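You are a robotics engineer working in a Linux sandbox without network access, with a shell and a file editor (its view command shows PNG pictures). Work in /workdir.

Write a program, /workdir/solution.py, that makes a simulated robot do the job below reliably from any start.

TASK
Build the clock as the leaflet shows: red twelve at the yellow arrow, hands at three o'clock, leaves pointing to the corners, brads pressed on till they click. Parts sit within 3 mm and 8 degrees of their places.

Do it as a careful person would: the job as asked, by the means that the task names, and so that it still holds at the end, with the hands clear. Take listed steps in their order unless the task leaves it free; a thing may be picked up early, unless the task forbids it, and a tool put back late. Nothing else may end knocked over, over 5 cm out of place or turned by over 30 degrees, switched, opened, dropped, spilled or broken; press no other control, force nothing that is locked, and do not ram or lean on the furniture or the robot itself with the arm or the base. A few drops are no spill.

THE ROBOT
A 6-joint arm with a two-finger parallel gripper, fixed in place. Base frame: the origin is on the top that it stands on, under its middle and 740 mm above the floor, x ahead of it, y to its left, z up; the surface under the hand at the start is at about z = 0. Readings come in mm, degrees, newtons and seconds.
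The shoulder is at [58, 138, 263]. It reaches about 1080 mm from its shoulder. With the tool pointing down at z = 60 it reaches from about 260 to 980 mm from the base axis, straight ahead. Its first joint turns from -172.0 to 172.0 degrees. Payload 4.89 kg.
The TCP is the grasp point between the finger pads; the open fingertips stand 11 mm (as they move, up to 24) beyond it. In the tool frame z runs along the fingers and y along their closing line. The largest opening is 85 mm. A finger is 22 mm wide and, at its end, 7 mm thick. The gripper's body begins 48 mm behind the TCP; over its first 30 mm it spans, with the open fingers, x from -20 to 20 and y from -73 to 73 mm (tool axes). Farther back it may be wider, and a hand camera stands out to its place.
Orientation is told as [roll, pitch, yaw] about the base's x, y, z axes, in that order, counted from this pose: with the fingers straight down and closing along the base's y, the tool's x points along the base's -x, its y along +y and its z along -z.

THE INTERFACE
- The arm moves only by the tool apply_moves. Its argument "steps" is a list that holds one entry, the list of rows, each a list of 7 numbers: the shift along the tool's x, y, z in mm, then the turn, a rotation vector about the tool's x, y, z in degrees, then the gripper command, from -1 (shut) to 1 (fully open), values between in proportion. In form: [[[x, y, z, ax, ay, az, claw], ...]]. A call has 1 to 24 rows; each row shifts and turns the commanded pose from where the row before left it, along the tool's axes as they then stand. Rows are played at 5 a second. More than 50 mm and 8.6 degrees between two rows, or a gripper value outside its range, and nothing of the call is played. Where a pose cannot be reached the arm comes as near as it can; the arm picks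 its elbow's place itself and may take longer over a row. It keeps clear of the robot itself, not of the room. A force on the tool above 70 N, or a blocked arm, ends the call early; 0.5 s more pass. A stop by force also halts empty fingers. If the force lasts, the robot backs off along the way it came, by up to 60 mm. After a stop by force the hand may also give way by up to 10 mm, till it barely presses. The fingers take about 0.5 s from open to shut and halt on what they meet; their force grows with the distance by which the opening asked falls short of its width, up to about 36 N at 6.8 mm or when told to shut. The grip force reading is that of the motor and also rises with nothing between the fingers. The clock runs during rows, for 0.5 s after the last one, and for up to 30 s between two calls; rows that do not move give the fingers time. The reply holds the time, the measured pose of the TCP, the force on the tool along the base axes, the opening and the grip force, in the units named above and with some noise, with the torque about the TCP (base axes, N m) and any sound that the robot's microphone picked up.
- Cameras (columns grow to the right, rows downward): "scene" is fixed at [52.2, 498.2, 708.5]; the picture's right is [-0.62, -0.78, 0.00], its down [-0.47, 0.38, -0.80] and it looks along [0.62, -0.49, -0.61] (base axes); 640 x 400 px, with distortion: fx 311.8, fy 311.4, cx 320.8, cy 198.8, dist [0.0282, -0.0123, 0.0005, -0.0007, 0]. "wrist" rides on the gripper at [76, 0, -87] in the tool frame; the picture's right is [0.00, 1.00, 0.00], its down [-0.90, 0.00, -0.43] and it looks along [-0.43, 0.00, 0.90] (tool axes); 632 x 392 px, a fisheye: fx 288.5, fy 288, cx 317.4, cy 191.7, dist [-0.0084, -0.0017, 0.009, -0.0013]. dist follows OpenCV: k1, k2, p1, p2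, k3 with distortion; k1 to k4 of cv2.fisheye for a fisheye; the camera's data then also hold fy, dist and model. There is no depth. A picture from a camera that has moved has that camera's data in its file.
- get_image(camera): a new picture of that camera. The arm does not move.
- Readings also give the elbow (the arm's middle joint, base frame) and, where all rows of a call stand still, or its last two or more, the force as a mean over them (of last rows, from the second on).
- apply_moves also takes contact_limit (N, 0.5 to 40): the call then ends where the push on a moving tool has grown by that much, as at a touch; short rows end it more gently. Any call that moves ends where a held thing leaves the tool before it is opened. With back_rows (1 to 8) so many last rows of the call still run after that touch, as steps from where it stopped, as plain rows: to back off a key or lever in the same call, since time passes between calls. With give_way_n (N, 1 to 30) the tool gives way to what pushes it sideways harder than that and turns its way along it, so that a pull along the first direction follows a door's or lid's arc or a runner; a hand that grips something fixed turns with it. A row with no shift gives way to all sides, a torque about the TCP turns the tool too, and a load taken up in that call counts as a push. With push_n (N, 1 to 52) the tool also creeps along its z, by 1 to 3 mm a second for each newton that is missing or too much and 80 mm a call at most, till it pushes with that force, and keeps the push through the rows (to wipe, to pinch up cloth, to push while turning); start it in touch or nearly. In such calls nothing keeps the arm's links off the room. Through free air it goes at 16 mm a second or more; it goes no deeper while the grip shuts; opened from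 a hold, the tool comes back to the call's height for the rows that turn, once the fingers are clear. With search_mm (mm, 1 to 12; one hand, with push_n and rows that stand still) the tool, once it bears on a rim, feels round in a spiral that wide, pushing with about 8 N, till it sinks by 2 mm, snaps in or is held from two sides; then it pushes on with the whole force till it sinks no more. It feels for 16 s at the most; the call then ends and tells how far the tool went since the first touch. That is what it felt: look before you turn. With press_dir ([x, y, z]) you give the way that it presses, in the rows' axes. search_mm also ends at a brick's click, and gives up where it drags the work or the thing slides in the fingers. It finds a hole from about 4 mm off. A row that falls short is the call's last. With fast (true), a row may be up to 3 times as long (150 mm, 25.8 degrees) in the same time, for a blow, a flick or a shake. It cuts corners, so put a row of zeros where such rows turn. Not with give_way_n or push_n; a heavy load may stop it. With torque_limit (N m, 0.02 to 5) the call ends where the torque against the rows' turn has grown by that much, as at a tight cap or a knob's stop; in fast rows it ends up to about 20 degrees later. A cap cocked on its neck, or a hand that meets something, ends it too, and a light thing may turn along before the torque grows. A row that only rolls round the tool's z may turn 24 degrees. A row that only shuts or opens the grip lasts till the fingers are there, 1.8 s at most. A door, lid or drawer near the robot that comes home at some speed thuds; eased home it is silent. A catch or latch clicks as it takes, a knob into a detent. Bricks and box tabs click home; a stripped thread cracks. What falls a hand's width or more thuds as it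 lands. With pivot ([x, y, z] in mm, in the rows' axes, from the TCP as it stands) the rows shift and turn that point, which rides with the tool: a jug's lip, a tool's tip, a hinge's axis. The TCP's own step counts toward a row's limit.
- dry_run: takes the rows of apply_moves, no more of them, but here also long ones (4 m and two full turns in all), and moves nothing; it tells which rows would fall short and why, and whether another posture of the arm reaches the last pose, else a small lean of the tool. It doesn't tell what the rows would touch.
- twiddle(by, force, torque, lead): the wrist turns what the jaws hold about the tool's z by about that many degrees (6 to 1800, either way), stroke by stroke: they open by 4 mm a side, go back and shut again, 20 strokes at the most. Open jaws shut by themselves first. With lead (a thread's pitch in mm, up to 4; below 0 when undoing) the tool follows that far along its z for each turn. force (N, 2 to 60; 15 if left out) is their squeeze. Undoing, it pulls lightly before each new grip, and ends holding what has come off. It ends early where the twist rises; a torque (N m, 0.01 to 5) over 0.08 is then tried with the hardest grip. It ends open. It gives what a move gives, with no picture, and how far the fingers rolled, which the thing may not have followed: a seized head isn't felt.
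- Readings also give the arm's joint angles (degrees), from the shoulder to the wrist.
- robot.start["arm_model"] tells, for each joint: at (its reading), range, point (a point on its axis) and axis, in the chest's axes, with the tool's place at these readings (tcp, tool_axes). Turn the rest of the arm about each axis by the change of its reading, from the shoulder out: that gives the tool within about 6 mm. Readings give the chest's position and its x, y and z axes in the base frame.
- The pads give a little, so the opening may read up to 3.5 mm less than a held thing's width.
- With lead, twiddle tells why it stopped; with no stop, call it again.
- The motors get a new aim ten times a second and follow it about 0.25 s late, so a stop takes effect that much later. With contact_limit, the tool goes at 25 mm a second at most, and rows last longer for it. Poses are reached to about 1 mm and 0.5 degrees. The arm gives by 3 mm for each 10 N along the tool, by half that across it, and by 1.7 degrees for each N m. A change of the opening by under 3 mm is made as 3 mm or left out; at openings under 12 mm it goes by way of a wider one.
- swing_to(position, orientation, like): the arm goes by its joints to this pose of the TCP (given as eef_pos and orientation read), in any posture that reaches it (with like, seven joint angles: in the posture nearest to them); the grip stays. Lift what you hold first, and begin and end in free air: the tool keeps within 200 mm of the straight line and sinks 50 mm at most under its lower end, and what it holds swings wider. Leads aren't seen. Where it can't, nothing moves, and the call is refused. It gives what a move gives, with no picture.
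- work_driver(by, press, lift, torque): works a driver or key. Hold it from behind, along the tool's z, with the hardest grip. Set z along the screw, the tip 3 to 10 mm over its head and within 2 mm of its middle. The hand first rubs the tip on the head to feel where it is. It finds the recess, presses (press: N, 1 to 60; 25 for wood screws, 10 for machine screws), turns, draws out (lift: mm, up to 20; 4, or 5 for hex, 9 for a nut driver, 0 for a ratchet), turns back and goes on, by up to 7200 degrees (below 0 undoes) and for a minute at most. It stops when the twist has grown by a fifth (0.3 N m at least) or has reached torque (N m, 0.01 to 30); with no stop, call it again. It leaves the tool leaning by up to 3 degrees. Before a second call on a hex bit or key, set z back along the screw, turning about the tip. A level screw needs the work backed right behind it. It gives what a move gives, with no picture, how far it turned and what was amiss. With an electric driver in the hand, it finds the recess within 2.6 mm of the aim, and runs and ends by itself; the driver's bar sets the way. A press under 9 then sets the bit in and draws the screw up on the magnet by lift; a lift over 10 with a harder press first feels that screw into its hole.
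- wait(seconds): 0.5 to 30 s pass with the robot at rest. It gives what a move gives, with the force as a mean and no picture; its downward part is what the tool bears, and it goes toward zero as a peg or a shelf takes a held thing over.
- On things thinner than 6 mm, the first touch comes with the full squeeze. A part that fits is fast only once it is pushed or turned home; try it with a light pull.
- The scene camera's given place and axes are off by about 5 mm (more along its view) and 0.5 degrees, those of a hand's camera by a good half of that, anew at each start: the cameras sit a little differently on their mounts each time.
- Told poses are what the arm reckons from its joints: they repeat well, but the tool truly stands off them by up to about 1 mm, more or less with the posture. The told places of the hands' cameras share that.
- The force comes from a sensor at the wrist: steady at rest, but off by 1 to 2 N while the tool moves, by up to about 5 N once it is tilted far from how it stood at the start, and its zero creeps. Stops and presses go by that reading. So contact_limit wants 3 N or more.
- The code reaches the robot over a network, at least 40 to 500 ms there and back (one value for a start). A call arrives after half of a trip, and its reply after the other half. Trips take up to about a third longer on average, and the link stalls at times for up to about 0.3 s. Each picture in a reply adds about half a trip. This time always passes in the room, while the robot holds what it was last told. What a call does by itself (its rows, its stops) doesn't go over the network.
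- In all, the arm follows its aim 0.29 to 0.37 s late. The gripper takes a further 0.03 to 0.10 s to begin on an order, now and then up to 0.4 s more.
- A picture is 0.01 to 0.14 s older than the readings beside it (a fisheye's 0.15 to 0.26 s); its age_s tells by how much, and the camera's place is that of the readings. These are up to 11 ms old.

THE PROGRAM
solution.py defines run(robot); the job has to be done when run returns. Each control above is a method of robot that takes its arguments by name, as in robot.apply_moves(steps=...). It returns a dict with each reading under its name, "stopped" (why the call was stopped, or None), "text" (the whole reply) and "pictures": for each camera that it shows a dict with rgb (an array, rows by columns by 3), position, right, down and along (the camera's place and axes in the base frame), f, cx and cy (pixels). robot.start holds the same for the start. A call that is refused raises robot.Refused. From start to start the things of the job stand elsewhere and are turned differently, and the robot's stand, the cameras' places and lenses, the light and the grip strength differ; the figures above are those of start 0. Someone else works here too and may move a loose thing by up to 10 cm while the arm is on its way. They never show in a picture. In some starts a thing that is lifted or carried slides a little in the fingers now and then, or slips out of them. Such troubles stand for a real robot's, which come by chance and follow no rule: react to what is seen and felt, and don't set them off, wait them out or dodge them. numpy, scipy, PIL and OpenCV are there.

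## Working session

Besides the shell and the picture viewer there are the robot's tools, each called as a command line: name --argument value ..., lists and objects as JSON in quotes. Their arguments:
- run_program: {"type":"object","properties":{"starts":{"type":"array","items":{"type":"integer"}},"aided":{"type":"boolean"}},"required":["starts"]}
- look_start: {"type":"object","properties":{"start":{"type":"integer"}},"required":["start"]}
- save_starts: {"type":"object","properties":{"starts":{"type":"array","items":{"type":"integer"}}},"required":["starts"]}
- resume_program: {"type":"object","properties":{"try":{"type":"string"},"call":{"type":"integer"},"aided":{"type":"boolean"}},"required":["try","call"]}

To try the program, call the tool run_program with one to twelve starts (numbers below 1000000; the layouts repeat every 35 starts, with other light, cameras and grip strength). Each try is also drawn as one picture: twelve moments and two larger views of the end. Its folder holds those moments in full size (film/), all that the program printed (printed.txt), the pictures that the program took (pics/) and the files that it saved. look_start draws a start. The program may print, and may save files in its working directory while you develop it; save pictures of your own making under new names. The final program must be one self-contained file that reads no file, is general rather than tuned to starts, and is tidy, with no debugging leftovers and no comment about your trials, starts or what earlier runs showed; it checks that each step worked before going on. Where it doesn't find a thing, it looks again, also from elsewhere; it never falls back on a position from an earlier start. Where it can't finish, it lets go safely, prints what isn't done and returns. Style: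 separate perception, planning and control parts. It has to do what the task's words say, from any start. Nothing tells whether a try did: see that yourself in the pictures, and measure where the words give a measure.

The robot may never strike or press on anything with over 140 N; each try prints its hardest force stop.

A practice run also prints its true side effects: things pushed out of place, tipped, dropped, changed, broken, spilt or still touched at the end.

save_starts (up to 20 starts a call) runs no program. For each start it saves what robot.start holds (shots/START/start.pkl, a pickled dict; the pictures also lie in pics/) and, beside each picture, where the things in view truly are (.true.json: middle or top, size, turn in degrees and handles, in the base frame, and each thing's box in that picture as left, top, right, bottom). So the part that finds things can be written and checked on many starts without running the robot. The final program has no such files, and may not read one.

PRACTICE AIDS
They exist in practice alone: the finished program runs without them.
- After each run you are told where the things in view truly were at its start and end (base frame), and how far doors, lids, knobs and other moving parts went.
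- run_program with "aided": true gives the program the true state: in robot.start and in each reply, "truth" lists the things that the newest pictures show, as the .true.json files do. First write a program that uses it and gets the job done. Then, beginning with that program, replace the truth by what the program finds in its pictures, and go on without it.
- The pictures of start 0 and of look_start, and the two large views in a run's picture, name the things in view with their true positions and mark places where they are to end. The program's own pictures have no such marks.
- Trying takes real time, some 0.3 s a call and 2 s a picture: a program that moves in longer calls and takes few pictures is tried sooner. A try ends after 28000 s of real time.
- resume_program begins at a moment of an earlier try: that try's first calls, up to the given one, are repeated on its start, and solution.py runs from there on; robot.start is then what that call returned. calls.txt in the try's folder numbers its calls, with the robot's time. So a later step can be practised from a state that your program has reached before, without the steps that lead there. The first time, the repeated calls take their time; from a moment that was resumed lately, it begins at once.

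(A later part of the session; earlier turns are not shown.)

```bash
cd /workdir && cat src/n_builder.py src/z_run.py
```

```text
# ======================================================================================
# The job: taking each part to its seat, and checking it there.
# ======================================================================================

def first(options):
    return next(iter(options), None)


class Hold:
    """A part in the jaws: the tool's pose in its frame, its width there, and the opening under
    which the jaws can no longer have it as they took it."""

    def __init__(self, part, grasp, width, least):
        self.part, self.grasp, self.width, self.least = part, grasp, width, least


class Builder:
    """Builds the clock seat by seat; what goes wrong in a step is looked at and tried again."""

    TRIES = 16
    PRESSES = (15, 28, 40, 52)
    BACK = pose(-GraspPlanner.APPROACH * Z)
    CLOCK_HANDS = (HOUR_HAND, MINUTE_HAND)

    def __init__(self, scout):
        self.scout, self.arm, self.scene = scout, scout.arm, scout.scene
        self.grasps, self.hold = GraspPlanner(scout.planner), None

    def vacant(self):
        return [seat for seat in SEATS if all(part.seat is not seat for part in self.scene.parts)]

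    def build(self):
        """Fills the seats in order, then puts right whatever the last look finds amiss."""
        for _ in range(5):
            for seat in self.vacant():
                self.fill(seat)
            amiss = self.audit()
            if not amiss:
                return
            self.put_right(amiss[0])
        raise Trouble(f"the {amiss[0].kind.name} does not sit as it should")

    def withdraw(self):
        """Sets down what the jaws may still hold, and takes the hand up and clear."""
        arm = self.arm
        if self.hold is not None:
            with contextlib.suppress(Trouble):
                self.set_down(self.hold)
        arm.lift(max(0, 120 - arm.tool[2, 3]))
        arm.set_opening(WIDEST)

    def fill(self, seat):
        """Puts a part into the seat, trying again in other ways if that doesn't work."""
        for _ in range(self.TRIES):
            part = self.scout.find(seat)
            if part is None:
                raise Trouble(f"no loose {seat.kind.name} is to be found")
            try:
                if self.put_in(part, seat):
                    part.seat = seat
                    return
            except Trouble as trouble:
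                part.troubles += 1
                print(f"{seat.name}: {trouble}")
        raise Trouble(f"the {seat.name} could not be put in place")

    def put_in(self, part, seat):
        """Takes the part to its seat, or a step toward that; True once it sits there."""
        scene, clicks = self.scene, self.arm.clicks
        if not scene.sits(part, seat):
            transfer = self.plan(part, seat) if len(part.failed) < 3 else None
            if transfer is None:
                self.rearrange(part)
                return False
            self.assemble(self.take(part, transfer), seat, transfer)
        self.confirm(part, seat)
        for _ in range(2):
            if part.kind in self.CLOCK_HANDS and scene.is_home(part, seat) and not scene.sits(part, seat):
                self.turn_hand(part, seat)
                self.confirm(part, seat)
        if part.kind is BRAD and scene.sits(part, seat) and self.arm.clicks == clicks:
            self.snap(part)
        return scene.sits(part, seat)

    def plan(self, part, seat):
        """The move into the seat; a sprig that can't go in as it belongs goes in turned at first."""
        space = map_of(self.scene, part)
        for swing in (0, 45, 90) if part.kind is SPRIG else (0,):
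            transfer = first(self.grasps.transfers(part, Assembling(seat, self.scene.plaque, swing), space))
            if transfer is not None:
                return transfer
        return None

    # ---- taking, carrying and setting down --------------------------------------------

    def take(self, part, transfer):
        """Grips a part and lifts it clear."""
        arm, scene, width = self.arm, self.scene, transfer.width
        space, planned = map_of(scene), part.pose @ transfer.grasp
        note("take", part.kind.name, part.pose[:3, 3], part.tilt, "w", width, transfer.gap, "tilt", angle(planned[:3, 2], -Z), angle((transfer.goal @ transfer.grasp)[:3, 2], -Z), "tip", apply(transfer.grasp, fingertip(width) * Z), "short", transfer.short)
        self.scout.set_opening(width + 2 * transfer.gap, space)
        if not self.scout.travel(planned @ self.BACK, space):
            part.failed.append(planned)
            raise Trouble("the hand found no way to the part")
        part.doubted = not (scene.measure(part, self.scout.picture()) or part.doubted)
        if part.doubted:
            self.scout.review(part)
            raise Trouble("the part does not seem to lie as it did")
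        tool = part.pose @ transfer.grasp
        note("measured", tool[:3, 3] - planned[:3, 3], turn_between(planned, tool), truth(part.kind, part.pose))
        arrived = arm.reach(tool, 5, contact_limit=4) or distance(arm.tool, tool) < 1.5
        grasp = transfer.grasp @ pose(apply(invert(tool), arm.tool[:3, 3]) * (1, 0, 1))
        squeezed = part.kind.firmness * width
        asked = squeezed - 8 if squeezed > 22 else 0
        gripped = arrived and arm.set_opening(asked) and max(squeezed - 6, asked + 2) < arm.opening < width + 2
        note("grip", arm.opening, apply(invert(tool), arm.tool[:3, 3]))
        if not gripped:
            part.failed.append(planned)
            self.let_go(width if arrived else arm.opening - 2 * GraspPlanner.RELEASE_GAP)
            self.scout.review(part)
            raise Trouble("the jaws did not close on the part as planned")
        hold = self.hold = Hold(part, grasp, width, max(arm.opening - 4.5, asked + 1))
        corners = apply(part.pose, part.kind.corners)
        arm.lift(10 + max(0, map_of(scene, part).at(corners, 3).max() - corners[:, 2].min()))
        part.close_views = []
        self.check(hold)
        return hold

    def check(self, hold):
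        """If the part has left the jaws, looks for it."""
        if self.arm.opening < hold.least:
            self.scene.parts.remove(hold.part)
            self.hold = None
            self.scout.search_near(self.arm.tool[:3, 3])
            raise Trouble("the part has slipped out of the fingers")

    def carry(self, hold, goal, space):
        """Takes the held part to a pose; False if there is no way."""
        load = apply(invert(hold.grasp), hold.part.kind.corners)
        arrived = self.scout.travel(goal @ hold.grasp, space, 9, load)
        self.check(hold)
        return arrived

    def let_go(self, width):
        self.hold = None
        self.arm.set_opening(width + 2 * GraspPlanner.RELEASE_GAP)
        self.arm.move([self.arm.tool @ self.BACK], 12)

    def set_down(self, hold, transfer=None):
        """Sets the held part down on a free spot, and looks how it has come to lie."""
        arm, part, space = self.arm, hold.part, map_of(self.scene, hold.part)
        others = (other for goal in self.grasps.resting_places(part, self.scene.mat, space)
                  for other in self.grasps.deliveries(hold.grasp, hold.width, goal, space))
        for transfer in itertools.chain(filter(None, [transfer]), others):
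            if self.carry(hold, shifted(transfer.goal, (transfer.short + 16) * Z), space):
                arm.feel_to(shifted(arm.tool, -(16 if transfer.short else 19) * Z))
                break
        else:
            arm.feel_to(shifted(arm.tool, -arm.tool[2, 3] * Z), 4)
        part.pose, part.failed = arm.tool @ invert(hold.grasp), []
        note("set down", part.pose[:3, 3], part.tilt)
        self.let_go(hold.width)
        self.scout.review(part)

    def rearrange(self, part):
        """Gets a part that can't go straight to its seat to lie better: sets it down elsewhere,
        more nearly upright, or clears its neighbours away, or else pushes one of them aside."""
        crowd = sorted((other for other in self.scene.parts if other.seat is None
                        and other.covers(part.middle, part.kind.radius + 25)),
                       key=lambda other: distance(other.pose, part.pose))
        for move in (self.lay_better, self.shove):
            for other in crowd:
                if move(other):
                    return
        part.failed = []
        self.scout.review(part)
        raise Trouble("there is no way to grip the part")

    def lay_better(self, part):
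        """Moves a part to a free spot of the mat; False if there is no grasp for that."""
        space = map_of(self.scene, part)
        transfer = len(part.failed) < 5 and first(
            transfer for goal in self.grasps.resting_places(part, self.scene.mat, space)
            for transfer in self.grasps.transfers(part, goal, space))
        if transfer:
            self.set_down(self.take(part, transfer), transfer)
        return bool(transfer)

    def shove(self, part):
        """Pushes a part to a handier spot with the shut fingertips; False if there is no room."""
        arm, space = self.arm, map_of(self.scene)
        for start, end in itertools.islice(self.grasps.shoves(part, space, map_of(self.scene, part)), 4):
            self.scout.set_opening(0, space)
            if self.scout.travel(start @ self.BACK, space) and arm.reach(start, 5, contact_limit=4):
                arm.feel_to(end, 4)
                note("shove", start[:3, 3], end[:3, 3], arm.tool[:3, 3])
                way = unit((end - start)[:3, 3])
                part.pose = shifted(part.pose, max(0, GraspPlanner.SHOVE - distance(arm.tool, end)) * way)
                part.failed = []
                arm.move([shifted(arm.tool, -4 * way), shifted(arm.tool, 30 * Z - 4 * way)], 12)
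                self.scout.review(part)
                return True
        return False

    # ---- seating -----------------------------------------------------------------------

    def assemble(self, hold, seat, transfer):
        """Brings the held part into its seat and lets go, or else sets it down."""
        scene, part = self.scene, hold.part
        home = invert(scene.plaque) @ transfer.goal
        for aside in (0, 0, 1.8, -1.8):
            if not self.hover(hold, seat, home):
                break
            tool = scene.plaque @ home @ hold.grasp
            engaged = self.lower(hold, seat, shifted(tool, aside * unit(tool[:3, 0] * (1, 1, 0))))
            if engaged or self.arm.opening < hold.least:
                part.pose = scene.plaque @ home
                return self.let_go(hold.width)
            self.arm.lift(8)
        self.set_down(hold)
        raise Trouble("the part did not go into its seat")

    def hover(self, hold, seat, home):
        """Brings the held part over its seat, and measures both; False if that doesn't work.

        The first look is from above all posts, in case the plaque has been moved."""
        scene, kind = self.scene, hold.part.kind
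        heights = [seat.entry + 10]
        if distance(self.arm.tool, scene.plaque @ home @ hold.grasp) > seat.entry + 20:
            heights.insert(0, max(heights[0], 62 - seat.pose[2, 3]))
        for height in heights:
            for _ in range(3):
                if not self.carry(hold, shifted(scene.plaque @ home, height * Z), map_of(scene, hold.part)):
                    return False
                view = self.scout.picture()
                if scene.follow_plaque([view], [apply(view.tool @ invert(hold.grasp), kind.solid)]):
                    break
                self.scout.find_plaque_again()
            else:
                return False
        note("before", truth(kind, view.tool @ invert(hold.grasp), view.tool))
        grasp = scene.in_hand(kind, view, hold.grasp, hold.width)
        hold.grasp = hold.grasp if grasp is None else grasp
        note("after ", truth(kind, view.tool @ invert(hold.grasp), view.tool))
        return grasp is not None

    def lower(self, hold, seat, tool):
        """Lowers the tool nearly to this pose, as the fingers allow; True if the part engages."""
        arm = self.arm
        low = max(1.6, self.grasps.shortfalls(tool[None], hold.width, map_of(self.scene, hold.part))[0])
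        arm.reach(shifted(tool, (seat.entry + 4) * Z), 5, contact_limit=4)
        note("above", (arm.tool - tool)[:2, 3])
        arm.feel_to(shifted(arm.tool, (tool[2, 3] + low - arm.tool[2, 3]) * Z))
        note("height", arm.tool[2, 3] - tool[2, 3], low)
        return arm.tool[2, 3] - tool[2, 3] < np.clip(low + 2, seat.entry - 7, seat.entry - 2.5)

    def confirm(self, part, seat):
        """Measures a part that should be in its seat; if it isn't there, looks for it."""
        scene, scout = self.scene, self.scout
        views = [scout.picture()]
        scene.follow_plaque(views, [part.solid])
        seen = scene.on_seat(part, seat, views)
        if seen.quality < SURE or not scene.sits(seen, seat):
            views = scout.look_round(part.middle, 135 + part.kind.radius / 2)
            seen = scene.on_seat(part, seat, views)
        note("seated", truth(part.kind, seen.pose), truth(part.kind, scene.plaque @ seat.pose))
        if seen.quality < LIKELY:
            scout.review(part)
            raise Trouble("the part is not in its seat")
        part.pose, part.close_views, part.failed = seen.pose, views, []

    def snap(self, brad):
        """Presses a brad with the shut fingertips, harder and harder, until it clicks."""
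        arm, space, clicks = self.arm, map_of(self.scene), self.arm.clicks
        top = np.array([*brad.pose[:2, 3], brad.solid[..., 2].max()])
        self.scout.set_opening(0, space)
        for swing in (0, 45, -45, 90, -90):
            tool = tool_pose(top + fingertip(0) * Z, yaw_of(arm.tool) + swing)
            if self.grasps.workable(tool[None], space, 0)[0] and self.scout.travel(shifted(tool, 10 * Z), space, 5):
                arm.feel_to(shifted(tool, -3 * Z))
                for force in self.PRESSES:
                    if arm.clicks == clicks:
                        arm.press(force)
                        note("press", force, arm.tool[2, 3] - tool[2, 3])
                arm.lift(30)
                break
        if arm.clicks == clicks:
            raise Trouble("the brad did not click")

    # ---- the last look -----------------------------------------------------------------

    def audit(self):
        """Looks at the parts that later work may have disturbed; gives those that sit badly."""
        scene, amiss = self.scene, []
        for seats in AUDITS:
            middle = np.mean([(scene.plaque @ seat.pose)[:3, 3] for seat in seats], axis=0)
            views = self.scout.look_round(middle, 165)
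            scene.follow_plaque(views)
            for part in [part for part in scene.parts if part.seat in seats]:
                seen = scene.on_seat(part, part.seat, views)
                note("audit", part.seat.name, truth(part.kind, seen.pose))
                if seen.quality > LIKELY and scene.sits(seen, part.seat):
                    part.pose = seen.pose
                else:
                    amiss.append(part)
        return amiss

    def put_right(self, part):
        """Turns a clock hand to its hour, or marks a flower or sprig to be seated anew."""
        if part.kind in self.CLOCK_HANDS:
            part.pose = self.scene.on_seat(part, part.seat, self.scout.look_round(part.middle, 150)).pose
            self.turn_hand(part, part.seat)
        elif part.kind.has_stem:
            part.seat = None
            self.scout.review(part)

    def turn_hand(self, hand, seat):
        """Takes the blade of a clock hand between the fingertips and swings it to its hour."""
        arm, space = self.arm, map_of(self.scene, hand)
        home, askew = self.scene.plaque @ seat.pose, self.scene.askew(hand, seat)
        along = max(26, hand.kind.corners[:, 1].max() - 15)
        for side in (0, 180):
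            grasp = pose((0, along, fingertip(8) - 1), turn(Z, 90 + side) @ TOOL_DOWN)
            arc = home @ spins(np.linspace(askew, 0, 2 + int(abs(askew) / 6))) @ grasp
            self.scout.set_opening(24, space)
            if self.grasps.workable(arc, space, 24).all() and self.scout.travel(arc[0] @ self.BACK, space):
                if arm.reach(arc[0], 5, contact_limit=4):
                    arm.set_opening(15)
                    arm.move(arc, 4, contact_limit=6)
                    arm.reach(arc[-1])
                    arm.set_opening(4)
                    note("turned", askew, arm.opening, apply(invert(arc[-1]), arm.tool[:3, 3]))
                hand.pose = home
                return self.let_go(14)
def run(robot):
    scout = Scout(Arm(robot), Planner(Kinematics(robot.start)), Scene())
    builder = Builder(scout)
    try:
        scout.find_workplace()
        builder.build()
        print("The clock is built.")
    except (Trouble, robot.Refused) as trouble:
        left = ", ".join(seat.name for seat in builder.vacant()) or "nothing"
        print(f"Not finished: {trouble}. Still to be put in place: {left}.")
    builder.withdraw()
```

```bash
cd /workdir && cat src/e_scene.py
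```

```text
SURE, LIKELY, FAINT = 0.85, 0.6, 0.3    # the quality of a fit


class Part:
    """A part that has been found; seat is the place on the plaque that it has taken, if any."""

    def __init__(self, kind, placed, quality):
        self.kind, self.pose, self.quality, self.seat = kind, placed, quality, None
        self.close_views, self.failed, self.troubles, self.doubted = [], [], 0, False

    @property
    def middle(self):
        return apply(self.pose, self.kind.middle)

    @property
    def tilt(self):
        return angle(self.pose[:3, 2], Z)

    @property
    def solid(self):
        return apply(self.pose, self.kind.solid)

    def covers(self, point, margin):
        """Whether the part's outline from above, widened by the margin, holds the point."""
        outline = cv2.convexHull(apply(self.pose, self.kind.corners)[:, :2].astype(np.float32))
        inside = cv2.pointPolygonTest(outline, tuple(map(float, point[:2])), True)
        return inside > -margin and (self.kind is not RING or inside < 18.5 + margin)


class Scene:
    """Where everything stands, as far as the pictures have shown."""

    BORDER = np.array([125, 125])

    def __init__(self):
        self.camera = Camera()
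        self.plaque = self.mat = self.leaflet = None
        self.racks, self.parts = [], []

    def furniture(self):
        """Triangles of all that is neither a part nor flat."""
        pieces = [stand_triangles()]
        if self.plaque is not None:
            pieces += [apply(self.plaque, piece) for piece in PLAQUE_SOLID]
        if self.leaflet is not None:
            pieces.append(apply(self.leaflet, LEAFLET.triangles))
        pieces += [apply(T, rack_solid(half)) for T, half in zip(self.racks, RACK_HALVES)]
        return np.concatenate(pieces)

    def screens(self, point, but=None, within=75):
        """Triangles of what may hide things near the point."""
        return [self.furniture()] + [
            part.solid for part in self.parts if part is not but
            and np.linalg.norm(part.middle - point) < within + part.kind.radius]

    def floor_at(self, points):
        """The height of the table, mat, rack or plaque under each point."""
        points = np.atleast_2d(points)
        floor = np.zeros(len(points))
        for T, half in [(self.mat, MAT_HALF), *zip(self.racks, RACK_HALVES), (self.plaque, PLAQUE_HALF)]:
            floor[(np.abs(apply(invert(T), points)[:, :2]) < half).all(axis=1)] = T[2, 3]
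        return floor

    def floors_round(self, point, reach):
        floors = self.floor_at(point + box_points((-reach, -reach, 0), (reach, reach, 0), reach / 3))
        return floors.min(), floors.max()

    def heap_round(self, point, reach, but=None):
        """The height of the highest part within reach of the point, on which another may lie."""
        return max((part.solid[..., 2].max() for part in self.parts
                    if part is not but and part.covers(point, reach)), default=0)

    def on_workplace(self, points):
        return (np.abs(apply(invert(self.mat), points)[:, :2]) < MAT_HALF + self.BORDER).all(axis=1)

    def missing(self):
        """How many parts of each kind are still to be found."""
        counts = {kind: sum(seat.kind is kind for seat in SEATS)
                  - sum(part.kind is kind for part in self.parts) for kind in KINDS}
        return {kind: count for kind, count in counts.items() if count > 0}

    def move_plaque(self, placed):
        for part in self.parts:
            if part.seat is not None:
                part.pose = placed @ invert(self.plaque) @ part.pose
        self.plaque = placed

    # ---- the workplace ---------------------------------------------------------------

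    def find_plaque(self, views):
        """Looks for the plaque all over the table."""
        plan = Plan((450, 0), 600, 2.5, MAT_TOP + PLAQUE_THICKNESS)
        guesses = plan.best_places(plan.mosaic(views, [], 1.5), PLAQUE, range(0, 360, 4), 4)
        fits = [settle(PLAQUE, views, guess @ pose(rotation=turn(Z, half_turn)),
                       [9, 9, 5, 0, 0, 3], (8, 5, 3, 2))
                for guess in guesses for half_turn in (0, 180)]
        fits = [(T, score) for T, score in fits if score > 0.35 and arrow_shows(views, T)]
        if fits:
            self.move_plaque(max(fits, key=lambda fit: fit[1])[0])
        return bool(fits)

    def find_mat(self, views):
        """Takes the mat's colour from round the plaque, then finds the mat and the leaflet."""
        margin = box_points((-170, -130, -PLAQUE_THICKNESS), (170, 130, -PLAQUE_THICKNESS), 8)
        margin = apply(self.plaque, margin[(np.abs(margin[:, :2]) > (150, 115)).any(axis=1)])
        chroma = np.concatenate([sampled(view.layer("chroma"), view.project(margin)[None])[0][
            view.shows(margin), :2] for view in views])
        crowd = (np.linalg.norm(chroma[:, None] - chroma[::4], axis=2) < 0.03).sum(axis=0)
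        near = np.linalg.norm(chroma - chroma[::4][crowd.argmax()], axis=1) < 0.04
        self.camera.mat_chroma = np.median(chroma[near], axis=0)
        plan = Plan(self.plaque[:2, 3], 620, 4, MAT_TOP)
        guess = plan.best_places(plan.mosaic(views, ["mat"], 1.5), MAT, range(0, 180, 2), 1)[0]
        if guess[:3, 1] @ guess[:3, 3] < 0:
            guess = guess @ pose(rotation=turn(Z, 180))
        self.mat, score = settle(MAT, views, guess, [9, 9, 0, 0, 0, 3], (10, 6, 4, 2), ["mat"],
                                 [self.furniture()])
        fits = [settle(LEAFLET, views, self.mat @ pose((x, MAT_HALF[1] + 10, -MAT_TOP)),
                       [15, 15, 0, 0, 0, 2], (15, 10, 6, 3), ["white"], [self.furniture()])
                for x in range(-200, 201, 40)]
        self.leaflet, leaflet_score = max(fits, key=lambda fit: fit[1])
        return score > 0.2 and leaflet_score > 0.2

    def calibrate(self, views):
        """Fits the plaque's pose and the camera's seat on the hand together."""
        def place(values, view):
            return invert(view.told @ nudged(np.eye(4), values[6:])) @ nudged(self.plaque, values)

        values, score = align(PLAQUE, views, place, [8, 8, 8, 0.05, 0.05, 2, 4, 4, 4, 0.5, 0.5, 0.5],
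                              (7, 5, 4, 2.5, 1.5, 1, 0.5, 0.3, 0.3))
        self.camera.seat, self.plaque = nudged(np.eye(4), values[6:]), nudged(self.plaque, values)
        return score > 0.4

    def find_racks(self, views):
        """Refines the mat and the leaflet in closer pictures, and finds the racks on the mat."""
        self.racks, screens = [], [self.furniture()]
        self.mat = settle(MAT, views, self.mat, [9, 9, 0, 0, 0, 1], (6, 4, 2, 1, 0.5), ["mat"],
                          screens)[0]
        self.leaflet = settle(LEAFLET, views, self.leaflet, [8, 8, 0, 0, 0, 1], (6, 4, 2, 1),
                              ["white"], [stand_triangles()])[0]
        plan = Plan(self.mat[:2, 3], 460, 2, MAT_TOP + RACK_HEIGHT)
        fields = plan.mosaic(views, ["wood"], 1.5) * np.float32((0.3, 0.3, 1, 1))
        taken = [(self.plaque, PLAQUE_HALF)]
        fields *= (np.abs(apply(invert(self.mat), plan.points)[..., :2]) < MAT_HALF).all(axis=2)[..., None]
        for shape, half in zip(RACKS, RACK_HALVES):
            for T, size in taken:
                fields[(np.abs(apply(invert(T), plan.points)[..., :2]) < np.add(size, 10)).all(axis=2)] = 0
            guess = plan.best_places(fields, shape, range(0, 180, 3), 1)[0]
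            self.racks.append(settle(shape, views, guess, [9, 9, 0, 0, 0, 3], (4, 2, 1, 0.5),
                                     ["wood"], screens)[0])
            taken.append((self.racks[-1], half))

    # ---- the parts -------------------------------------------------------------------

    def hints(self, kinds, views):
        """For each kind, places where the pictures suggest such a part, the most striking first."""
        found, templates, furniture = {kind: [] for kind in kinds}, {}, self.furniture()
        colours = sorted({kind.colours[0] for kind in kinds})
        for view in views:
            reach = min(view.eye[2] - 14, 300)
            plan = Plan(view.eye + reach * view.pose[:3, :3] @ unit((0, -0.25, 1)), reach, 1.25, 14)
            fields = plan.fields(view, colours, 1.3)
            view.forget()
            for kind in kinds:
                if kind not in templates:
                    templates[kind] = hint_template(plan, kind)
                first = 2 + 2 * colours.index(kind.colours[0])
                scores, points = plan.peaks(
                    plan.match(fields[..., [0, 1, first, first + 1]], templates[kind]), 10, 0.04)
                if len(points):
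                    points = self.landing(view.eye, points)
                    good = (self.on_workplace(points) & (angle(points - view.eye, -Z) < 50)
                            & ~hidden_behind(furniture, view.eye, points + 3 * Z))
                    if not kind.has_stem:
                        scores = np.where(points[:, 2] > MAT_TOP + 12, 0.5, 1) * scores
                    found[kind] += zip(scores[good], points[good])
        places = {kind: [] for kind in kinds}
        for kind in kinds:
            for _, point in sorted(found[kind], key=lambda peak: -peak[0]):
                if all(np.linalg.norm(point - other) > 12 for other in places[kind]):
                    places[kind].append(point)
        return places

    def landing(self, eye, points):
        """Where the lines of sight through the points first come a part's height above a floor."""
        result = points.copy()
        for floor in (0, MAT_TOP, MAT_TOP + RACK_HEIGHT, self.plaque[2, 3]):
            there = eye + (points - eye) * ((floor + 9 - eye[2]) / (points[:, 2:] - eye[2]))
            landed = self.floor_at(there) > floor - 1
            result[landed] = there[landed]
        return result

    def fit(self, kind, views, centre, reach, but=None):
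        """The part that best explains the pictures within reach of the centre, or None."""
        screens = self.screens(centre, but)
        views = [view for view in views if view.shows(centre)[0]
                 and not hidden_behind(screens[0], view.eye, centre[None] + 4 * Z)[0]]
        if not views:
            return None
        views = sorted(views, key=lambda view: np.linalg.norm(view.eye - centre))[:3]
        low, high = self.floors_round(centre, kind.radius + reach / 2)
        floors = (min(low, high - STEM) if high > MAT_TOP + 1 else low,
                  max(high, self.heap_round(centre, kind.radius / 2, but)))
        rotations = all_rotations(kind)
        tilts = angle(rotations[:, :, 2], Z)
        parts = [self.judge(kind, views, guess, screens)
                 for group, count in ((tilts < 1, 2), (tilts > 179, 1), (tilts < 181, 4))
                 for guess in search(kind, views, centre, reach, rotations[group], floors, count)]
        return max(parts, key=lambda part: part.quality)

    def judge(self, kind, views, guess, screens):
        """The part near the guess: level if that fits as well, and rated by pictures and footing."""
        placed, score = refine(kind, views, guess, [3, 3, 3, 12, 12, 12], 2.5, screens)
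        middle, tilt = apply(placed, kind.middle), angle(placed[:3, 2], Z)
        if tilt < 14 or angle(guess[:3, 2], Z) < 1:
            level = pose(middle, turn_onto(placed[:3, 2], Z) @ placed[:3, :3]) @ pose(-kind.middle)
            level, level_score = refine(kind, views, level, [2, 2, 2, 0, 0, 0 if kind.is_round else 8],
                                        1.6, screens)
            low, high = self.floors_round(middle, 0.7 * kind.radius)
            if level_score > score * (0.8 if low == high or kind.has_stem else 0.96):
                placed, score = level, level_score + 0.06
        doubt = np.clip(0.03 * (abs(self.gap_under(kind, placed)) - 3), 0, 0.25)
        # Wood on the wooden table shows by its edges alone.
        colour = 2.5 * score - 1.2 if kind is BOBBIN else overlap(kind, views, placed)
        if kind is RING:
            placed, marked = turned_to_twelve(views, placed)
            doubt += 0.2 * (not marked)
        return Part(kind, placed, score + colour - doubt)

    def gap_under(self, kind, placed):
        """How far a part in this pose hovers above the floor; a stem may stand in a hole."""
        corners = apply(placed, kind.corners)
        floors = self.floor_at(corners)
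        in_hole = (kind.corners[:, 2] < -1) & (floors > MAT_TOP + 1)
        return np.min((corners[:, 2] - floors)[~in_hole])

    def measure(self, part, view):
        """Refines a loose part's pose from a close picture; False if it doesn't lie as was thought."""
        screens, kind = self.screens(part.middle, part), part.kind
        seen = self.judge(kind, [view], part.pose, screens)
        if seen.quality > LIKELY and part.close_views:
            seen = self.judge(kind, part.close_views + [view], part.pose, screens)
        note("measure", seen.quality, seen.middle - part.middle, misturn(kind, seen.pose, part.pose))
        if seen.quality < LIKELY or misturn(kind, seen.pose, part.pose) > 6:
            return False
        if seen.tilt < 0.1:
            gap = self.gap_under(kind, part.pose)
            guess = pose(part.pose[:3, 3] - gap * Z * (abs(gap) < 2), seen.pose[:3, :3])
            seen.pose = refine(kind, [view], guess, [2, 2, 0, 0, 0, 0 if kind.is_round else 6],
                               2.5, screens)[0]
        part.pose = seen.pose
        return True

    def in_hand(self, kind, view, grasp, width):
        """The grasp as the picture shows it, or None if the part is not where the jaws took it."""
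        frame = view.tool @ pose((fingertip(width) - 5) * Z)
        guess, spin = view.tool @ invert(grasp), 0 if kind.is_round else 6
        lean = 3 * (kind.has_stem and not stem_hidden(kind, grasp[None])[0])
        aside = 1 if lean else 0.1
        placed, score = refine(kind, [view], guess, [1, aside, 0, lean, lean, spin], 1.6, (), frame)
        for start in (0, 3, 6):
            slid, slid_score = refine(kind, [view], shifted(guess, -start * Z),
                                      [0, aside, 2, lean, 8, spin], 2.5, (), frame)
            if slid_score > 1.15 * score + 0.01:
                placed, score = slid, slid_score / 1.15
        note("in hand", score, overlap(kind, [view], placed), (placed - guess)[:3, 3] @ view.tool[:3, :3], turn_between(view.tool, placed @ grasp))
        return invert(placed) @ view.tool if score > 0.15 else None

    def on_seat(self, part, seat, views):
        """The part as it sits on the axis of a seat, at whatever height and however turned."""
        kind, home = part.kind, self.plaque @ seat.pose
        screens = self.screens(home[:3, 3], part)

        def fitted(rotation):
            guesses = [pose(home[:3, 3] + height * Z, rotation)
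                       for height in np.arange(0, seat.entry + 3, 3)]
            fits = [refine(kind, views, guess, [0.4, 0.4, 2, 0, 0, 0 if kind.is_round else 8], 1.6,
                           screens, pose(guess[:3, 3])) for guess in guesses]
            return [Part(kind, placed, score + overlap(kind, views, placed)) for placed, score in fits]

        fits = fitted(turn_onto(part.pose[:3, 2], Z) @ part.pose[:3, :3])
        if not kind.is_round and len(views) > 1 and max(fit.quality for fit in fits) < SURE:
            foot = home[2, 3] + kind.corners[:, 2].min()
            for guess in search(kind, views, home[:3, 3], 10, spins(range(0, 360, 6))[:, :3, :3],
                                (foot, foot), 2):
                fits += fitted(guess[:3, :3])
        seen = max(fits, key=lambda fit: fit.quality)
        if kind is RING:
            placed, score = refine(kind, views, seen.pose, [2, 2, 2, 3, 3, 0], 4, screens)
            seen = Part(kind, turned_to_twelve(views, placed)[0], score + overlap(kind, views, placed))
        note("on seat", seen.quality, (seen.pose - home)[:3, 3], turn_between(home, seen.pose))
        return seen

    def is_home(self, part, seat):
        """Whether the part is all the way down in the seat, however it is turned there."""
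        off = (part.pose - self.plaque @ seat.pose)[:3, 3]
        if part.kind is BOBBIN and part.tilt > 90:
            off += 2 * apply(pose(rotation=part.pose[:3, :3]), BOBBIN.middle)
        tilt = min(part.tilt, 180 - part.tilt) if part.kind is BOBBIN else part.tilt
        return (np.linalg.norm(off[:2]) < 2.2 and tilt < 4
                and -3 < off[2] < (1.6 if part.kind is RING else 2.4))

    def askew(self, part, seat):
        """By how much a part in a seat is turned from the way that it has to point."""
        return 0.0 if seat.any_turn else turn_between(self.plaque @ seat.pose, part.pose)[2]

    def sits(self, part, seat):
        return self.is_home(part, seat) and abs(self.askew(part, seat)) < 4.5

    def follow_plaque(self, views, screens=()):
        """Brings the plaque's pose up to date; False if it isn't about where it was."""
        screens = [*screens, *(part.solid for part in self.parts if part.seat is not None)]
        placed, score = settle(PLAQUE, views, self.plaque, [3, 3, 0.3, 0, 0, 1],
                               (4, 2.5, 1.5, 1, 0.5, 0.3), (), screens)
        note("plaque", score, (placed - self.plaque)[:3, 3])
        if score > 0.3:
            self.move_plaque(placed)
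        return score > 0.3

    def find_parts(self, wanted, views):
        """Adds at most so many parts of each kind to the known ones; gives the doubtful fits."""
        doubtful = []
        for kind, hints in self.hints(list(wanted), views).items():
            fits, tries = [], wanted[kind] + (16 if kind in (BOBBIN, BRAD) else 5)
            for hint in hints:
                sure = best_apart([fit for fit in fits if fit.quality > SURE], self.parts)
                if not tries or len(sure) >= wanted[kind]:
                    break
                if not claimed(hint, self.parts + sure):
                    tries -= 1
                    fits += filter(None, [self.fit(kind, views, hint, 11)])
            fits = best_apart(fits, self.parts)
            self.parts += [fit for fit in fits[:wanted[kind]] if fit.quality > SURE]
            doubtful += [fit for fit in fits[:wanted[kind] + 2] if FAINT < fit.quality <= SURE]
        for view in views:
            view.forget()
        return sorted(doubtful, key=lambda fit: -fit.quality)


def claimed(point, parts):
    """Whether the point lies in or under one of the parts."""
    return any(part.covers(point, 1) and part.middle[2] > point[2] - 14 for part in parts)


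def best_apart(fits, known):
    """The fits, best first, without those that lie in a better one or in a known part."""
    chosen = []
    for fit in sorted(fits, key=lambda fit: -fit.quality):
        if not claimed(fit.middle, known + chosen):
            chosen.append(fit)
    return chosen


def hint_template(plan, kind):
    """A part from above, turned every way; only parts of dull colours are sought by their edges."""
    if kind.is_round:
        template = plan.template(kind.shape, range(0, 360, 10), kind.middle)
    else:
        template = plan.template(Shape([rod(12 if kind is SPRIG else 7, 0, 1)]), range(0, 360, 10))
    template[..., :2] *= 1.0 if kind in (BOBBIN, BRAD) else 0.15
    return template


def arrow_shows(views, plaque):
    """Whether there is something yellow where the plaque in this pose has its arrow."""
    arrow = apply(plaque, [ARROW])
    return any(sampled(view.layer("chroma"), view.project(arrow)[None])[0, 0, 1] > 0.5
               for view in views if view.shows(arrow)[0])


def turned_to_twelve(views, ring):
    """The ring's pose with its y toward the red twelve if that shows, and whether it does."""
    around = np.radians(np.arange(360.0))
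    band = apply(ring, np.arange(46, 60, 0.5)[:, None, None] * np.stack(
        [np.cos(around), np.sin(around), 0 * around], axis=1) + 8 * Z)
    redness, looks = np.zeros(360), np.full(360, 1e-3)
    for view in views:
        pixels = view.project(band)
        shown = sampled(view.layer("open"), pixels).min(axis=0) > 0.9
        if shown.any():
            red = sampled(view.layer("chroma"), pixels)[..., 0].mean(axis=0)
            redness += shown * (red - np.median(red[shown]))
            looks += shown
    redness = ndimage.gaussian_filter1d(redness / looks, 4, mode="wrap")
    twelve = redness.argmax()
    if redness[twelve] < 0.1 or np.take(looks, range(twelve - 10, twelve + 11), mode="wrap").min() < 1:
        return ring, False
    return ring @ pose(rotation=turn(Z, twelve - 90)), True
```

```bash
cd /workdir && cat src/i_grasps.py src/k_arm.py
```

```text
# ======================================================================================
# Planning: how to take a part so that it can be put where it belongs.
# ======================================================================================

def surface_points(triangles, spacing=1.5):
    count = int(np.linalg.norm(triangles - np.roll(triangles, 1, axis=1), axis=2).max() / spacing) + 2
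    a, b = np.triu_indices(count + 1)
    shares = np.stack([a, b - a, count - b], axis=1) / count
    points = (shares @ triangles).reshape(-1, 3)
    return points[np.unique((points / spacing).round(), axis=0, return_index=True)[1]]


def stem_hidden(kind, tools):
    """For tool poses in a part's frame, whether the part hides its own stem from the camera."""
    triangles = kind.shape.triangles
    return kind.has_stem & hidden_behind(triangles[triangles[..., 2].min(axis=1) > -1], -8 * Z,
                                         placed_by(tools, CAMERA_PLACE[None])[:, 0])


def bearing_cost(lines, across, depth, aside):
    """What it costs that pads which reach this deep cover only so much of the lines.

    They have to reach past a line, in the direction across it, or a round part is squeezed out."""
    cost, past = abs(aside) / 4 + 0.15 * max(0, 4 - depth), 2.6 * np.abs(across)
    for line in lines:
        length = 0.5 * len(line)
        covered = 0.5 * np.sum((line[:, 2] + past[2] < depth - 0.3)
                               & (np.abs(line[:, 0] - aside) + past[0] < 11))
        if covered < min(3.9, 0.6 * length) or depth > len(lines[0]) / 4 + 5:
            return np.inf
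        cost += 0.5 * max(0, min(0.85 * length, 9) - covered)
    return cost


@functools.lru_cache(None)
def grasps_of(kind):
    """Every way to hold a part: tool poses in the part's frame, their widths and their costs."""
    surface = surface_points(kind.solid)
    poses, widths, costs = [], [], []
    for handle in kind.handles:
        centre, sides = pose(np.concatenate(handle.lines).mean(axis=0)), spins(handle.sides)
        tip = fingertip(kind.firmness * handle.width)
        for pitch, flip in itertools.product(np.arange(-180, 180, 6.0), (0, 180)[:1 + bool(handle.offset)]):
            level = centre @ pose(rotation=turn(Y, pitch) @ turn(Z, flip) @ TOOL_DOWN)
            lines = [apply(invert(level), line) for line in handle.lines]
            blind = 1.8 * stem_hidden(kind, sides @ level @ pose((5 - tip) * Z))
            in_the_way = []
            for side in sides[:1] if kind.is_round else sides:
                points = apply(invert(side @ level), surface)
                out = np.abs(points[:, 1]) - handle.width / 2
                in_the_way.append(points[(out > (0.7 if kind.firmness > 0.9 or not handle.offset else 2)) & (out < 14)])
            for depth, aside in itertools.product(np.arange(-1.5, 12.1, 1.0), (0, -4, 4, -7.5, 7.5)):
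                cost = handle.awkward + bearing_cost(lines, level[0, :3], depth, aside)
                if np.isfinite(cost):
                    free = np.resize([not np.any((np.abs(points[:, 0] - aside) < 11.8)
                                                 & (points[:, 2] < depth + 1.2))
                                      for points in in_the_way], len(sides))
                    poses.append(sides[free] @ level @ pose((aside, 0, depth - tip)))
                    widths += [handle.width] * free.sum()
                    costs.append(cost + blind[free])
    return np.concatenate(poses).astype(np.float32), np.array(widths), np.concatenate(costs)


class Transfer:
    """A planned move of a part: the grasp in its frame, the jaws' width and the gap a side as they
    come, the part's pose at the goal, and how far above that the fingertips let it come."""

    def __init__(self, grasp, width, gap, goal, short):
        self.grasp, self.width, self.gap, self.goal, self.short = grasp, width, gap, goal, short


def turns_about(point, degrees):
    return pose(point) @ spins(degrees) @ pose(-point)


class Assembling:
    """The goal of putting a part into its seat, turned at most by the swing from how it belongs."""

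    def __init__(self, seat, plaque, swing=0):
        self.placed, self.kind = plaque @ seat.pose, seat.kind
        swing = 165 if seat.any_turn else swing
        self.turns = turns_about(self.placed[:3, 3], range(-swing, swing + 1 + 15 * seat.any_turn, 15))
        self.most_short = seat.entry - min(0.4 * seat.entry, 7)

    def aim(self, grasps):
        """For each grasp, the part's pose at the goal and what the tool's tilt there costs."""
        goals = np.tile(self.placed, (len(grasps), 1, 1))
        if self.kind is BOBBIN:
            goals[grasps[:, 2, 2] > 0] = self.placed @ pose(2 * BOBBIN.middle, turn(X, 180))
        return goals, tilt_costs(goals @ grasps)


class Resting:
    """The goal of setting a part down on a free spot, as nearly upright as it can lie."""

    most_short = 7.0

    def __init__(self, kind, spot):
        self.kind, self.spot, self.turns = kind, spot, turns_about(spot, range(0, 360, 15))

    def aim(self, grasps):
        pitches = np.arange(-60, 61, 6.0)
        tools = np.array([turn(Y, pitch) @ TOOL_DOWN for pitch in pitches])
        rotations = tools @ grasps[:, None, :3, :3].transpose(0, 1, 3, 2)
        ups = rotations[..., 2, :]
        amiss = np.abs(angle(np.abs(ups) if self.kind is BOBBIN else ups, Z) - self.kind.lying_tilt)
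        if self.kind is SPRIG:
            amiss += 40 * np.maximum(0, -ups[..., 1])
        costs = (pitches / 40) ** 2 + np.minimum(amiss, 90) / 5 + amiss / 50
        goals = np.tile(np.eye(4), (len(grasps), 1, 1))
        goals[:, :3, :3] = rotations[np.arange(len(grasps)), costs.argmin(axis=1)]
        goals[:, :3, 3] = self.spot - goals[:, :3, :3] @ self.kind.middle
        goals[:, 2, 3] = self.spot[2] - np.min(goals[:, 2, :3] @ self.kind.corners.T, axis=1)
        return goals, costs.min(axis=1)


def tilt_costs(tools):
    tilts, rolls = angle(tools[:, :3, 2], -Z), np.degrees(np.arcsin(np.abs(tools[:, 2, 1])))
    return np.where((tilts < 64) & (rolls < 30), (tilts / 32) ** 2 + (rolls / 12) ** 2, np.inf)


class GraspPlanner:
    """Searches the grasps of a part for the best one that works at both ends of its move."""

    APPROACH = 32.0
    RELEASE_GAP = 3.5
    SHOVE = 36.0
    # Gap a side, room round and room under the fingertips, and the cost of making do with that.
    ROOMS = ((5.5, 3, 1.8, 0), (5.5, 2, 0.9, 0.5), (4, 1, 0.9, 1.3), (2.5, 1, 0.4, 2.5))

    def __init__(self, planner):
        self.planner = planner

    def workable(self, tools, space, opening):
        """Which poses the arm can come to along the fingers, and leave straight upward."""
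        good = np.ones(len(tools), bool)
        for back, up in ((0, 0), (self.APPROACH, 0), (0, 30)):
            if good.any():
                there = tools[good] @ pose(-back * Z)
                there[:, 2, 3] += up
                good[good] = self.planner.arm_clear(there, space, opening)[0]
        return good

    def rate_takes(self, tools, width, space):
        """The gap with which the fingertips fit round a part in each pose, and its cost."""
        gaps, costs = np.zeros(len(tools)), np.full(len(tools), np.inf)
        todo = np.flatnonzero(space.clearance(tools, pad_points(width, 2.5)[::7], 0) > 0)
        for gap, margin, above, cost in self.ROOMS:
            fits = space.clearance(tools[todo], pad_points(width, gap), margin) > above
            gaps[todo[fits]], costs[todo[fits]] = gap, cost
            todo = todo[~fits]
        return gaps, costs

    def shortfalls(self, tools, width, space):
        """How far above each pose the tool has to stay for its fingertips to open freely."""
        points = pad_points(width, self.RELEASE_GAP)
        tips = points[points[:, 2] > points[:, 2].max() - 8]
        return np.maximum(0, 0.8 - space.clearance(tools, tips, 2))

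    def transfers(self, part, goal, space):
        """Yields the transfers that work, about the best first, shunning grasps like failed ones."""
        grasps, widths, costs = grasps_of(part.kind)
        costs = costs + tilt_costs(part.pose @ grasps)
        for tool in part.failed:
            costs = costs + 3 * (np.einsum("nij,ij->n", (part.pose @ grasps)[:, :3, :3], tool[:3, :3]) > 2.8)
        index = np.flatnonzero(np.isfinite(costs))
        goals, goal_costs = goal.aim(grasps[index])
        keep = np.isfinite(goal_costs)
        index, goals, costs = index[keep], goals[keep], (costs[index] + goal_costs)[keep]
        grasps, widths, gaps = grasps[index].astype(float), widths[index], np.zeros(len(index))
        for width in set(widths):
            gaps[widths == width], extra = self.rate_takes(part.pose @ grasps[widths == width],
                                                           width, space)
            costs[widths == width] += extra
        order = np.argsort(costs)[:np.isfinite(costs).sum()]
        for chunk in np.array_split(order, len(order) // 400 + 1):
            takes = part.pose @ grasps[chunk]
            shorts, totals = self.rate_leaves(goal, goals[chunk], grasps[chunk], widths[chunk], space)
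            totals += (costs[chunk] + self.twist_costs(takes))[:, None]
            ranked = np.argsort(totals.min(axis=1))[:np.isfinite(totals.min(axis=1)).sum()]
            for batch in np.array_split(ranked, len(ranked) // 60 + 1):
                opening = np.max((widths + 2 * gaps)[chunk[batch]], initial=0)
                for k in batch[self.workable(takes[batch], space, opening)]:
                    n = chunk[k]
                    yield from self.best_leave(goal.turns @ goals[n], grasps[n], widths[n], gaps[n],
                                               shorts[k], totals[k], space)

    def deliveries(self, grasp, width, goal, space):
        """Yields the transfer, if there is one, that brings a part in the jaws to the goal."""
        goals = goal.aim(grasp[None])[0]
        shorts, costs = self.rate_leaves(goal, goals, grasp[None], np.array([width]), space)
        yield from self.best_leave(goal.turns @ goals[0], grasp, width, 0, shorts[0], costs[0], space)

    def rate_leaves(self, goal, goals, grasps, widths, space):
        """For each grasp and each turn of the goal, the shortfall there and the cost."""
        leaves = goal.turns @ (goals @ grasps)[:, None]
        shorts = np.zeros(leaves.shape[:2])
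        for width in set(widths):
            shorts[widths == width] = self.shortfalls(leaves[widths == width].reshape(-1, 4, 4), width,
                                                      space).reshape(-1, leaves.shape[1])
        return shorts, np.where(shorts < goal.most_short, self.twist_costs(leaves) + 0.25 * shorts, np.inf)

    def best_leave(self, goals, grasp, width, gap, shorts, costs, space):
        """A list with the transfer to the cheapest of these goals that works, or an empty one."""
        options = np.argsort(costs)[:np.isfinite(costs).sum()]
        tools = goals[options] @ grasp
        tools[:, 2, 3] += shorts[options]
        return [Transfer(grasp, width, gap, goals[k], shorts[k])
                for k in options[self.workable(tools, space, width + 2 * self.RELEASE_GAP)][:1]]

    def twist_costs(self, tools):
        """A slight cost for turning the last joint far from the middle of its range."""
        outward = np.moveaxis(tools[..., :3, 3] - self.planner.kinematics.points[0], -1, 0)
        return (wrap(heading(outward) - yaw_of(tools)) / 200) ** 2

    def spot_costs(self, spots, part, space):
        """How cramped and how unhandy for the arm these spots on the mat's level are for a part."""
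        room = sum(0.5 * (space.at(spots, round(part.kind.radius) + extra) < spots[:, 2] + 1)
                   for extra in range(6, 70, 12))
        reach = np.linalg.norm((spots - self.planner.kinematics.points[0])[:, :2], axis=1)
        return ((reach - 540) / 190) ** 2 - room, room > 0

    def resting_places(self, part, mat, space):
        """Yields a few goals on free spots of the mat: roomy, handy for the arm, near the part."""
        grid = np.array(list(itertools.product(range(-400, 401, 16), range(-150, 151, 15), [0])))
        spots = apply(mat, grid[(np.abs(grid[:, :2]) + part.kind.radius + 10 < MAT_HALF).all(axis=1)])
        costs, free = self.spot_costs(spots, part, space)
        costs = np.where(free, costs + np.linalg.norm(spots - part.middle, axis=1) / 300, np.inf)
        for _ in range(3):
            spot = spots[costs.argmin()]
            if np.isfinite(costs.min()):
                yield Resting(part.kind, spot)
            costs[np.linalg.norm(spots - spot, axis=1) < 70] = np.inf

    def shoves(self, part, space, space_without):
        """Yields the tool's first and last pose for pushing a part aside with the shut fingertips."""
        corners = apply(part.pose, part.kind.corners)
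        foot = np.array([*part.middle[:2], corners[:, 2].min()])
        ways = spins(range(0, 360, 15))[:, :3, 0]
        costs = self.spot_costs(foot + self.SHOVE * ways + MAT_TOP * Z, part, space_without)[0]
        for way in ways[np.argsort(costs)]:
            steps = np.linspace(0.2, 1, 9)[:, None] * self.SHOVE * way
            if (space_without.at(corners + steps[:, None]) > corners[:, 2] + 2).any():
                continue
            aside, rear = np.cross(Z, way), np.min((corners - foot) @ way)
            for lean, side, back in itertools.product((0 * way, way, aside, -aside, -way), (90, -90),
                                                      (11, 18, 26)):
                start = tool_pose(foot + (rear - back) * way, heading(way) + side,
                                  0.4 * lean - Z) @ pose(-fingertip(0) * Z)
                path = np.array([shifted(start, step) for step in np.linspace(0, steps[-1] + back * way, 12)])
                lack = 1.5 - min(space.clearance(path[:1], pad_points(0), 2)[0],
                                 space_without.clearance(path, pad_points(0), 2).min())
                path[:, 2, 3] += lack
                if lack < 7 and self.workable(path[[0, -1]], space_without, 0).all():
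                    yield path[0], path[-1]
                    break
# ======================================================================================
# Control: moving the arm and the jaws.
# ======================================================================================

class Arm:
    """Plays lists of tool poses on the robot and keeps its latest readings."""

    ROWS_PER_CALL = 24
    STEP, TURN = 44.0, 7.6
    GRAIN = np.array([1, 1, 1, 0.5, 0.5, 0.5])    # the arm moves by whole multiples of these

    def __init__(self, robot):
        self.robot = robot
        self.reply, self.clicks = robot.start, 0
        self.claw = float(np.clip(2 * robot.start["opening"] / WIDEST - 1, -1, 1))

    @property
    def tool(self):
        rotation = Rotation.from_euler("xyz", self.reply["orientation"], degrees=True)
        return pose(self.reply["eef_pos"], rotation.as_matrix() @ TOOL_DOWN)

    @property
    def opening(self):
        return self.reply["opening"]

    @property
    def stopped(self):
        return bool(self.reply["stopped"]) or any("out of reach" in key for key in self.reply)

    def row(self, start, goal):
        change = np.hstack([apply(invert(start), goal[:3, 3]), turn_between(start, goal)])
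        return (change / self.GRAIN).round() * self.GRAIN

    def rows(self, poses, step):
        """The rows that lead from the present pose through these, each within the limits."""
        rows, start = [], self.tool
        last = start
        for goal in poses:
            count = int(max(distance(start, goal) / step,
                            np.linalg.norm(turn_between(start, goal)) / self.TURN)) + 1
            for k in range(1, count + 1):
                row = self.row(last, blend(start, goal, k / count))
                rows.append([*row.tolist(), self.claw])
                last = last @ nudged(np.eye(4), row)
            start = goal
        return rows

    def still(self, count):
        return [[0.0] * 6 + [self.claw]] * count

    def play(self, rows, **options):
        """Plays the rows; False if the robot stopped on the way."""
        for first in range(0, len(rows), self.ROWS_PER_CALL):
            self.reply = self.robot.apply_moves(steps=[rows[first:first + self.ROWS_PER_CALL]],
                                                **options)
            self.clicks += any(sound in str(self.reply.get("heard")) for sound in ("snap", "click"))
            if self.stopped:
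                return False
        return True

    def move(self, poses, step=STEP, rest=2, **options):
        return self.play(self.rows(poses, step) + self.still(rest), **options)

    def reach(self, goal, step=STEP, **options):
        """Moves straight to the goal, and then by what is still amiss."""
        for _ in range(3):
            if not self.move([goal], step, 1, **options):
                return False
            if (np.abs(apply(invert(self.tool), goal[:3, 3])) < 0.6).all():
                break
        return True

    def lift(self, height):
        return self.move([shifted(self.tool, height * Z)], 12, 0)

    def feel_to(self, goal, step=2.5):
        """Moves slowly to the goal; True if the tool touches something on the way."""
        return not self.move([goal], step, 0, contact_limit=4)

    def press(self, force):
        """Pushes straight down with this force."""
        down = self.tool[:3, :3].T @ -Z
        self.play(self.still(6), push_n=force, press_dir=down.tolist())

    def set_opening(self, opening):
        self.claw = float(np.clip(2 * opening / WIDEST - 1, -1, 1))
        return self.play(self.still(4))

    def picture(self, camera):
        reply = self.robot.get_image(camera="wrist")
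        return View(camera, reply["pictures"]["wrist"], self.tool, self.opening)
```

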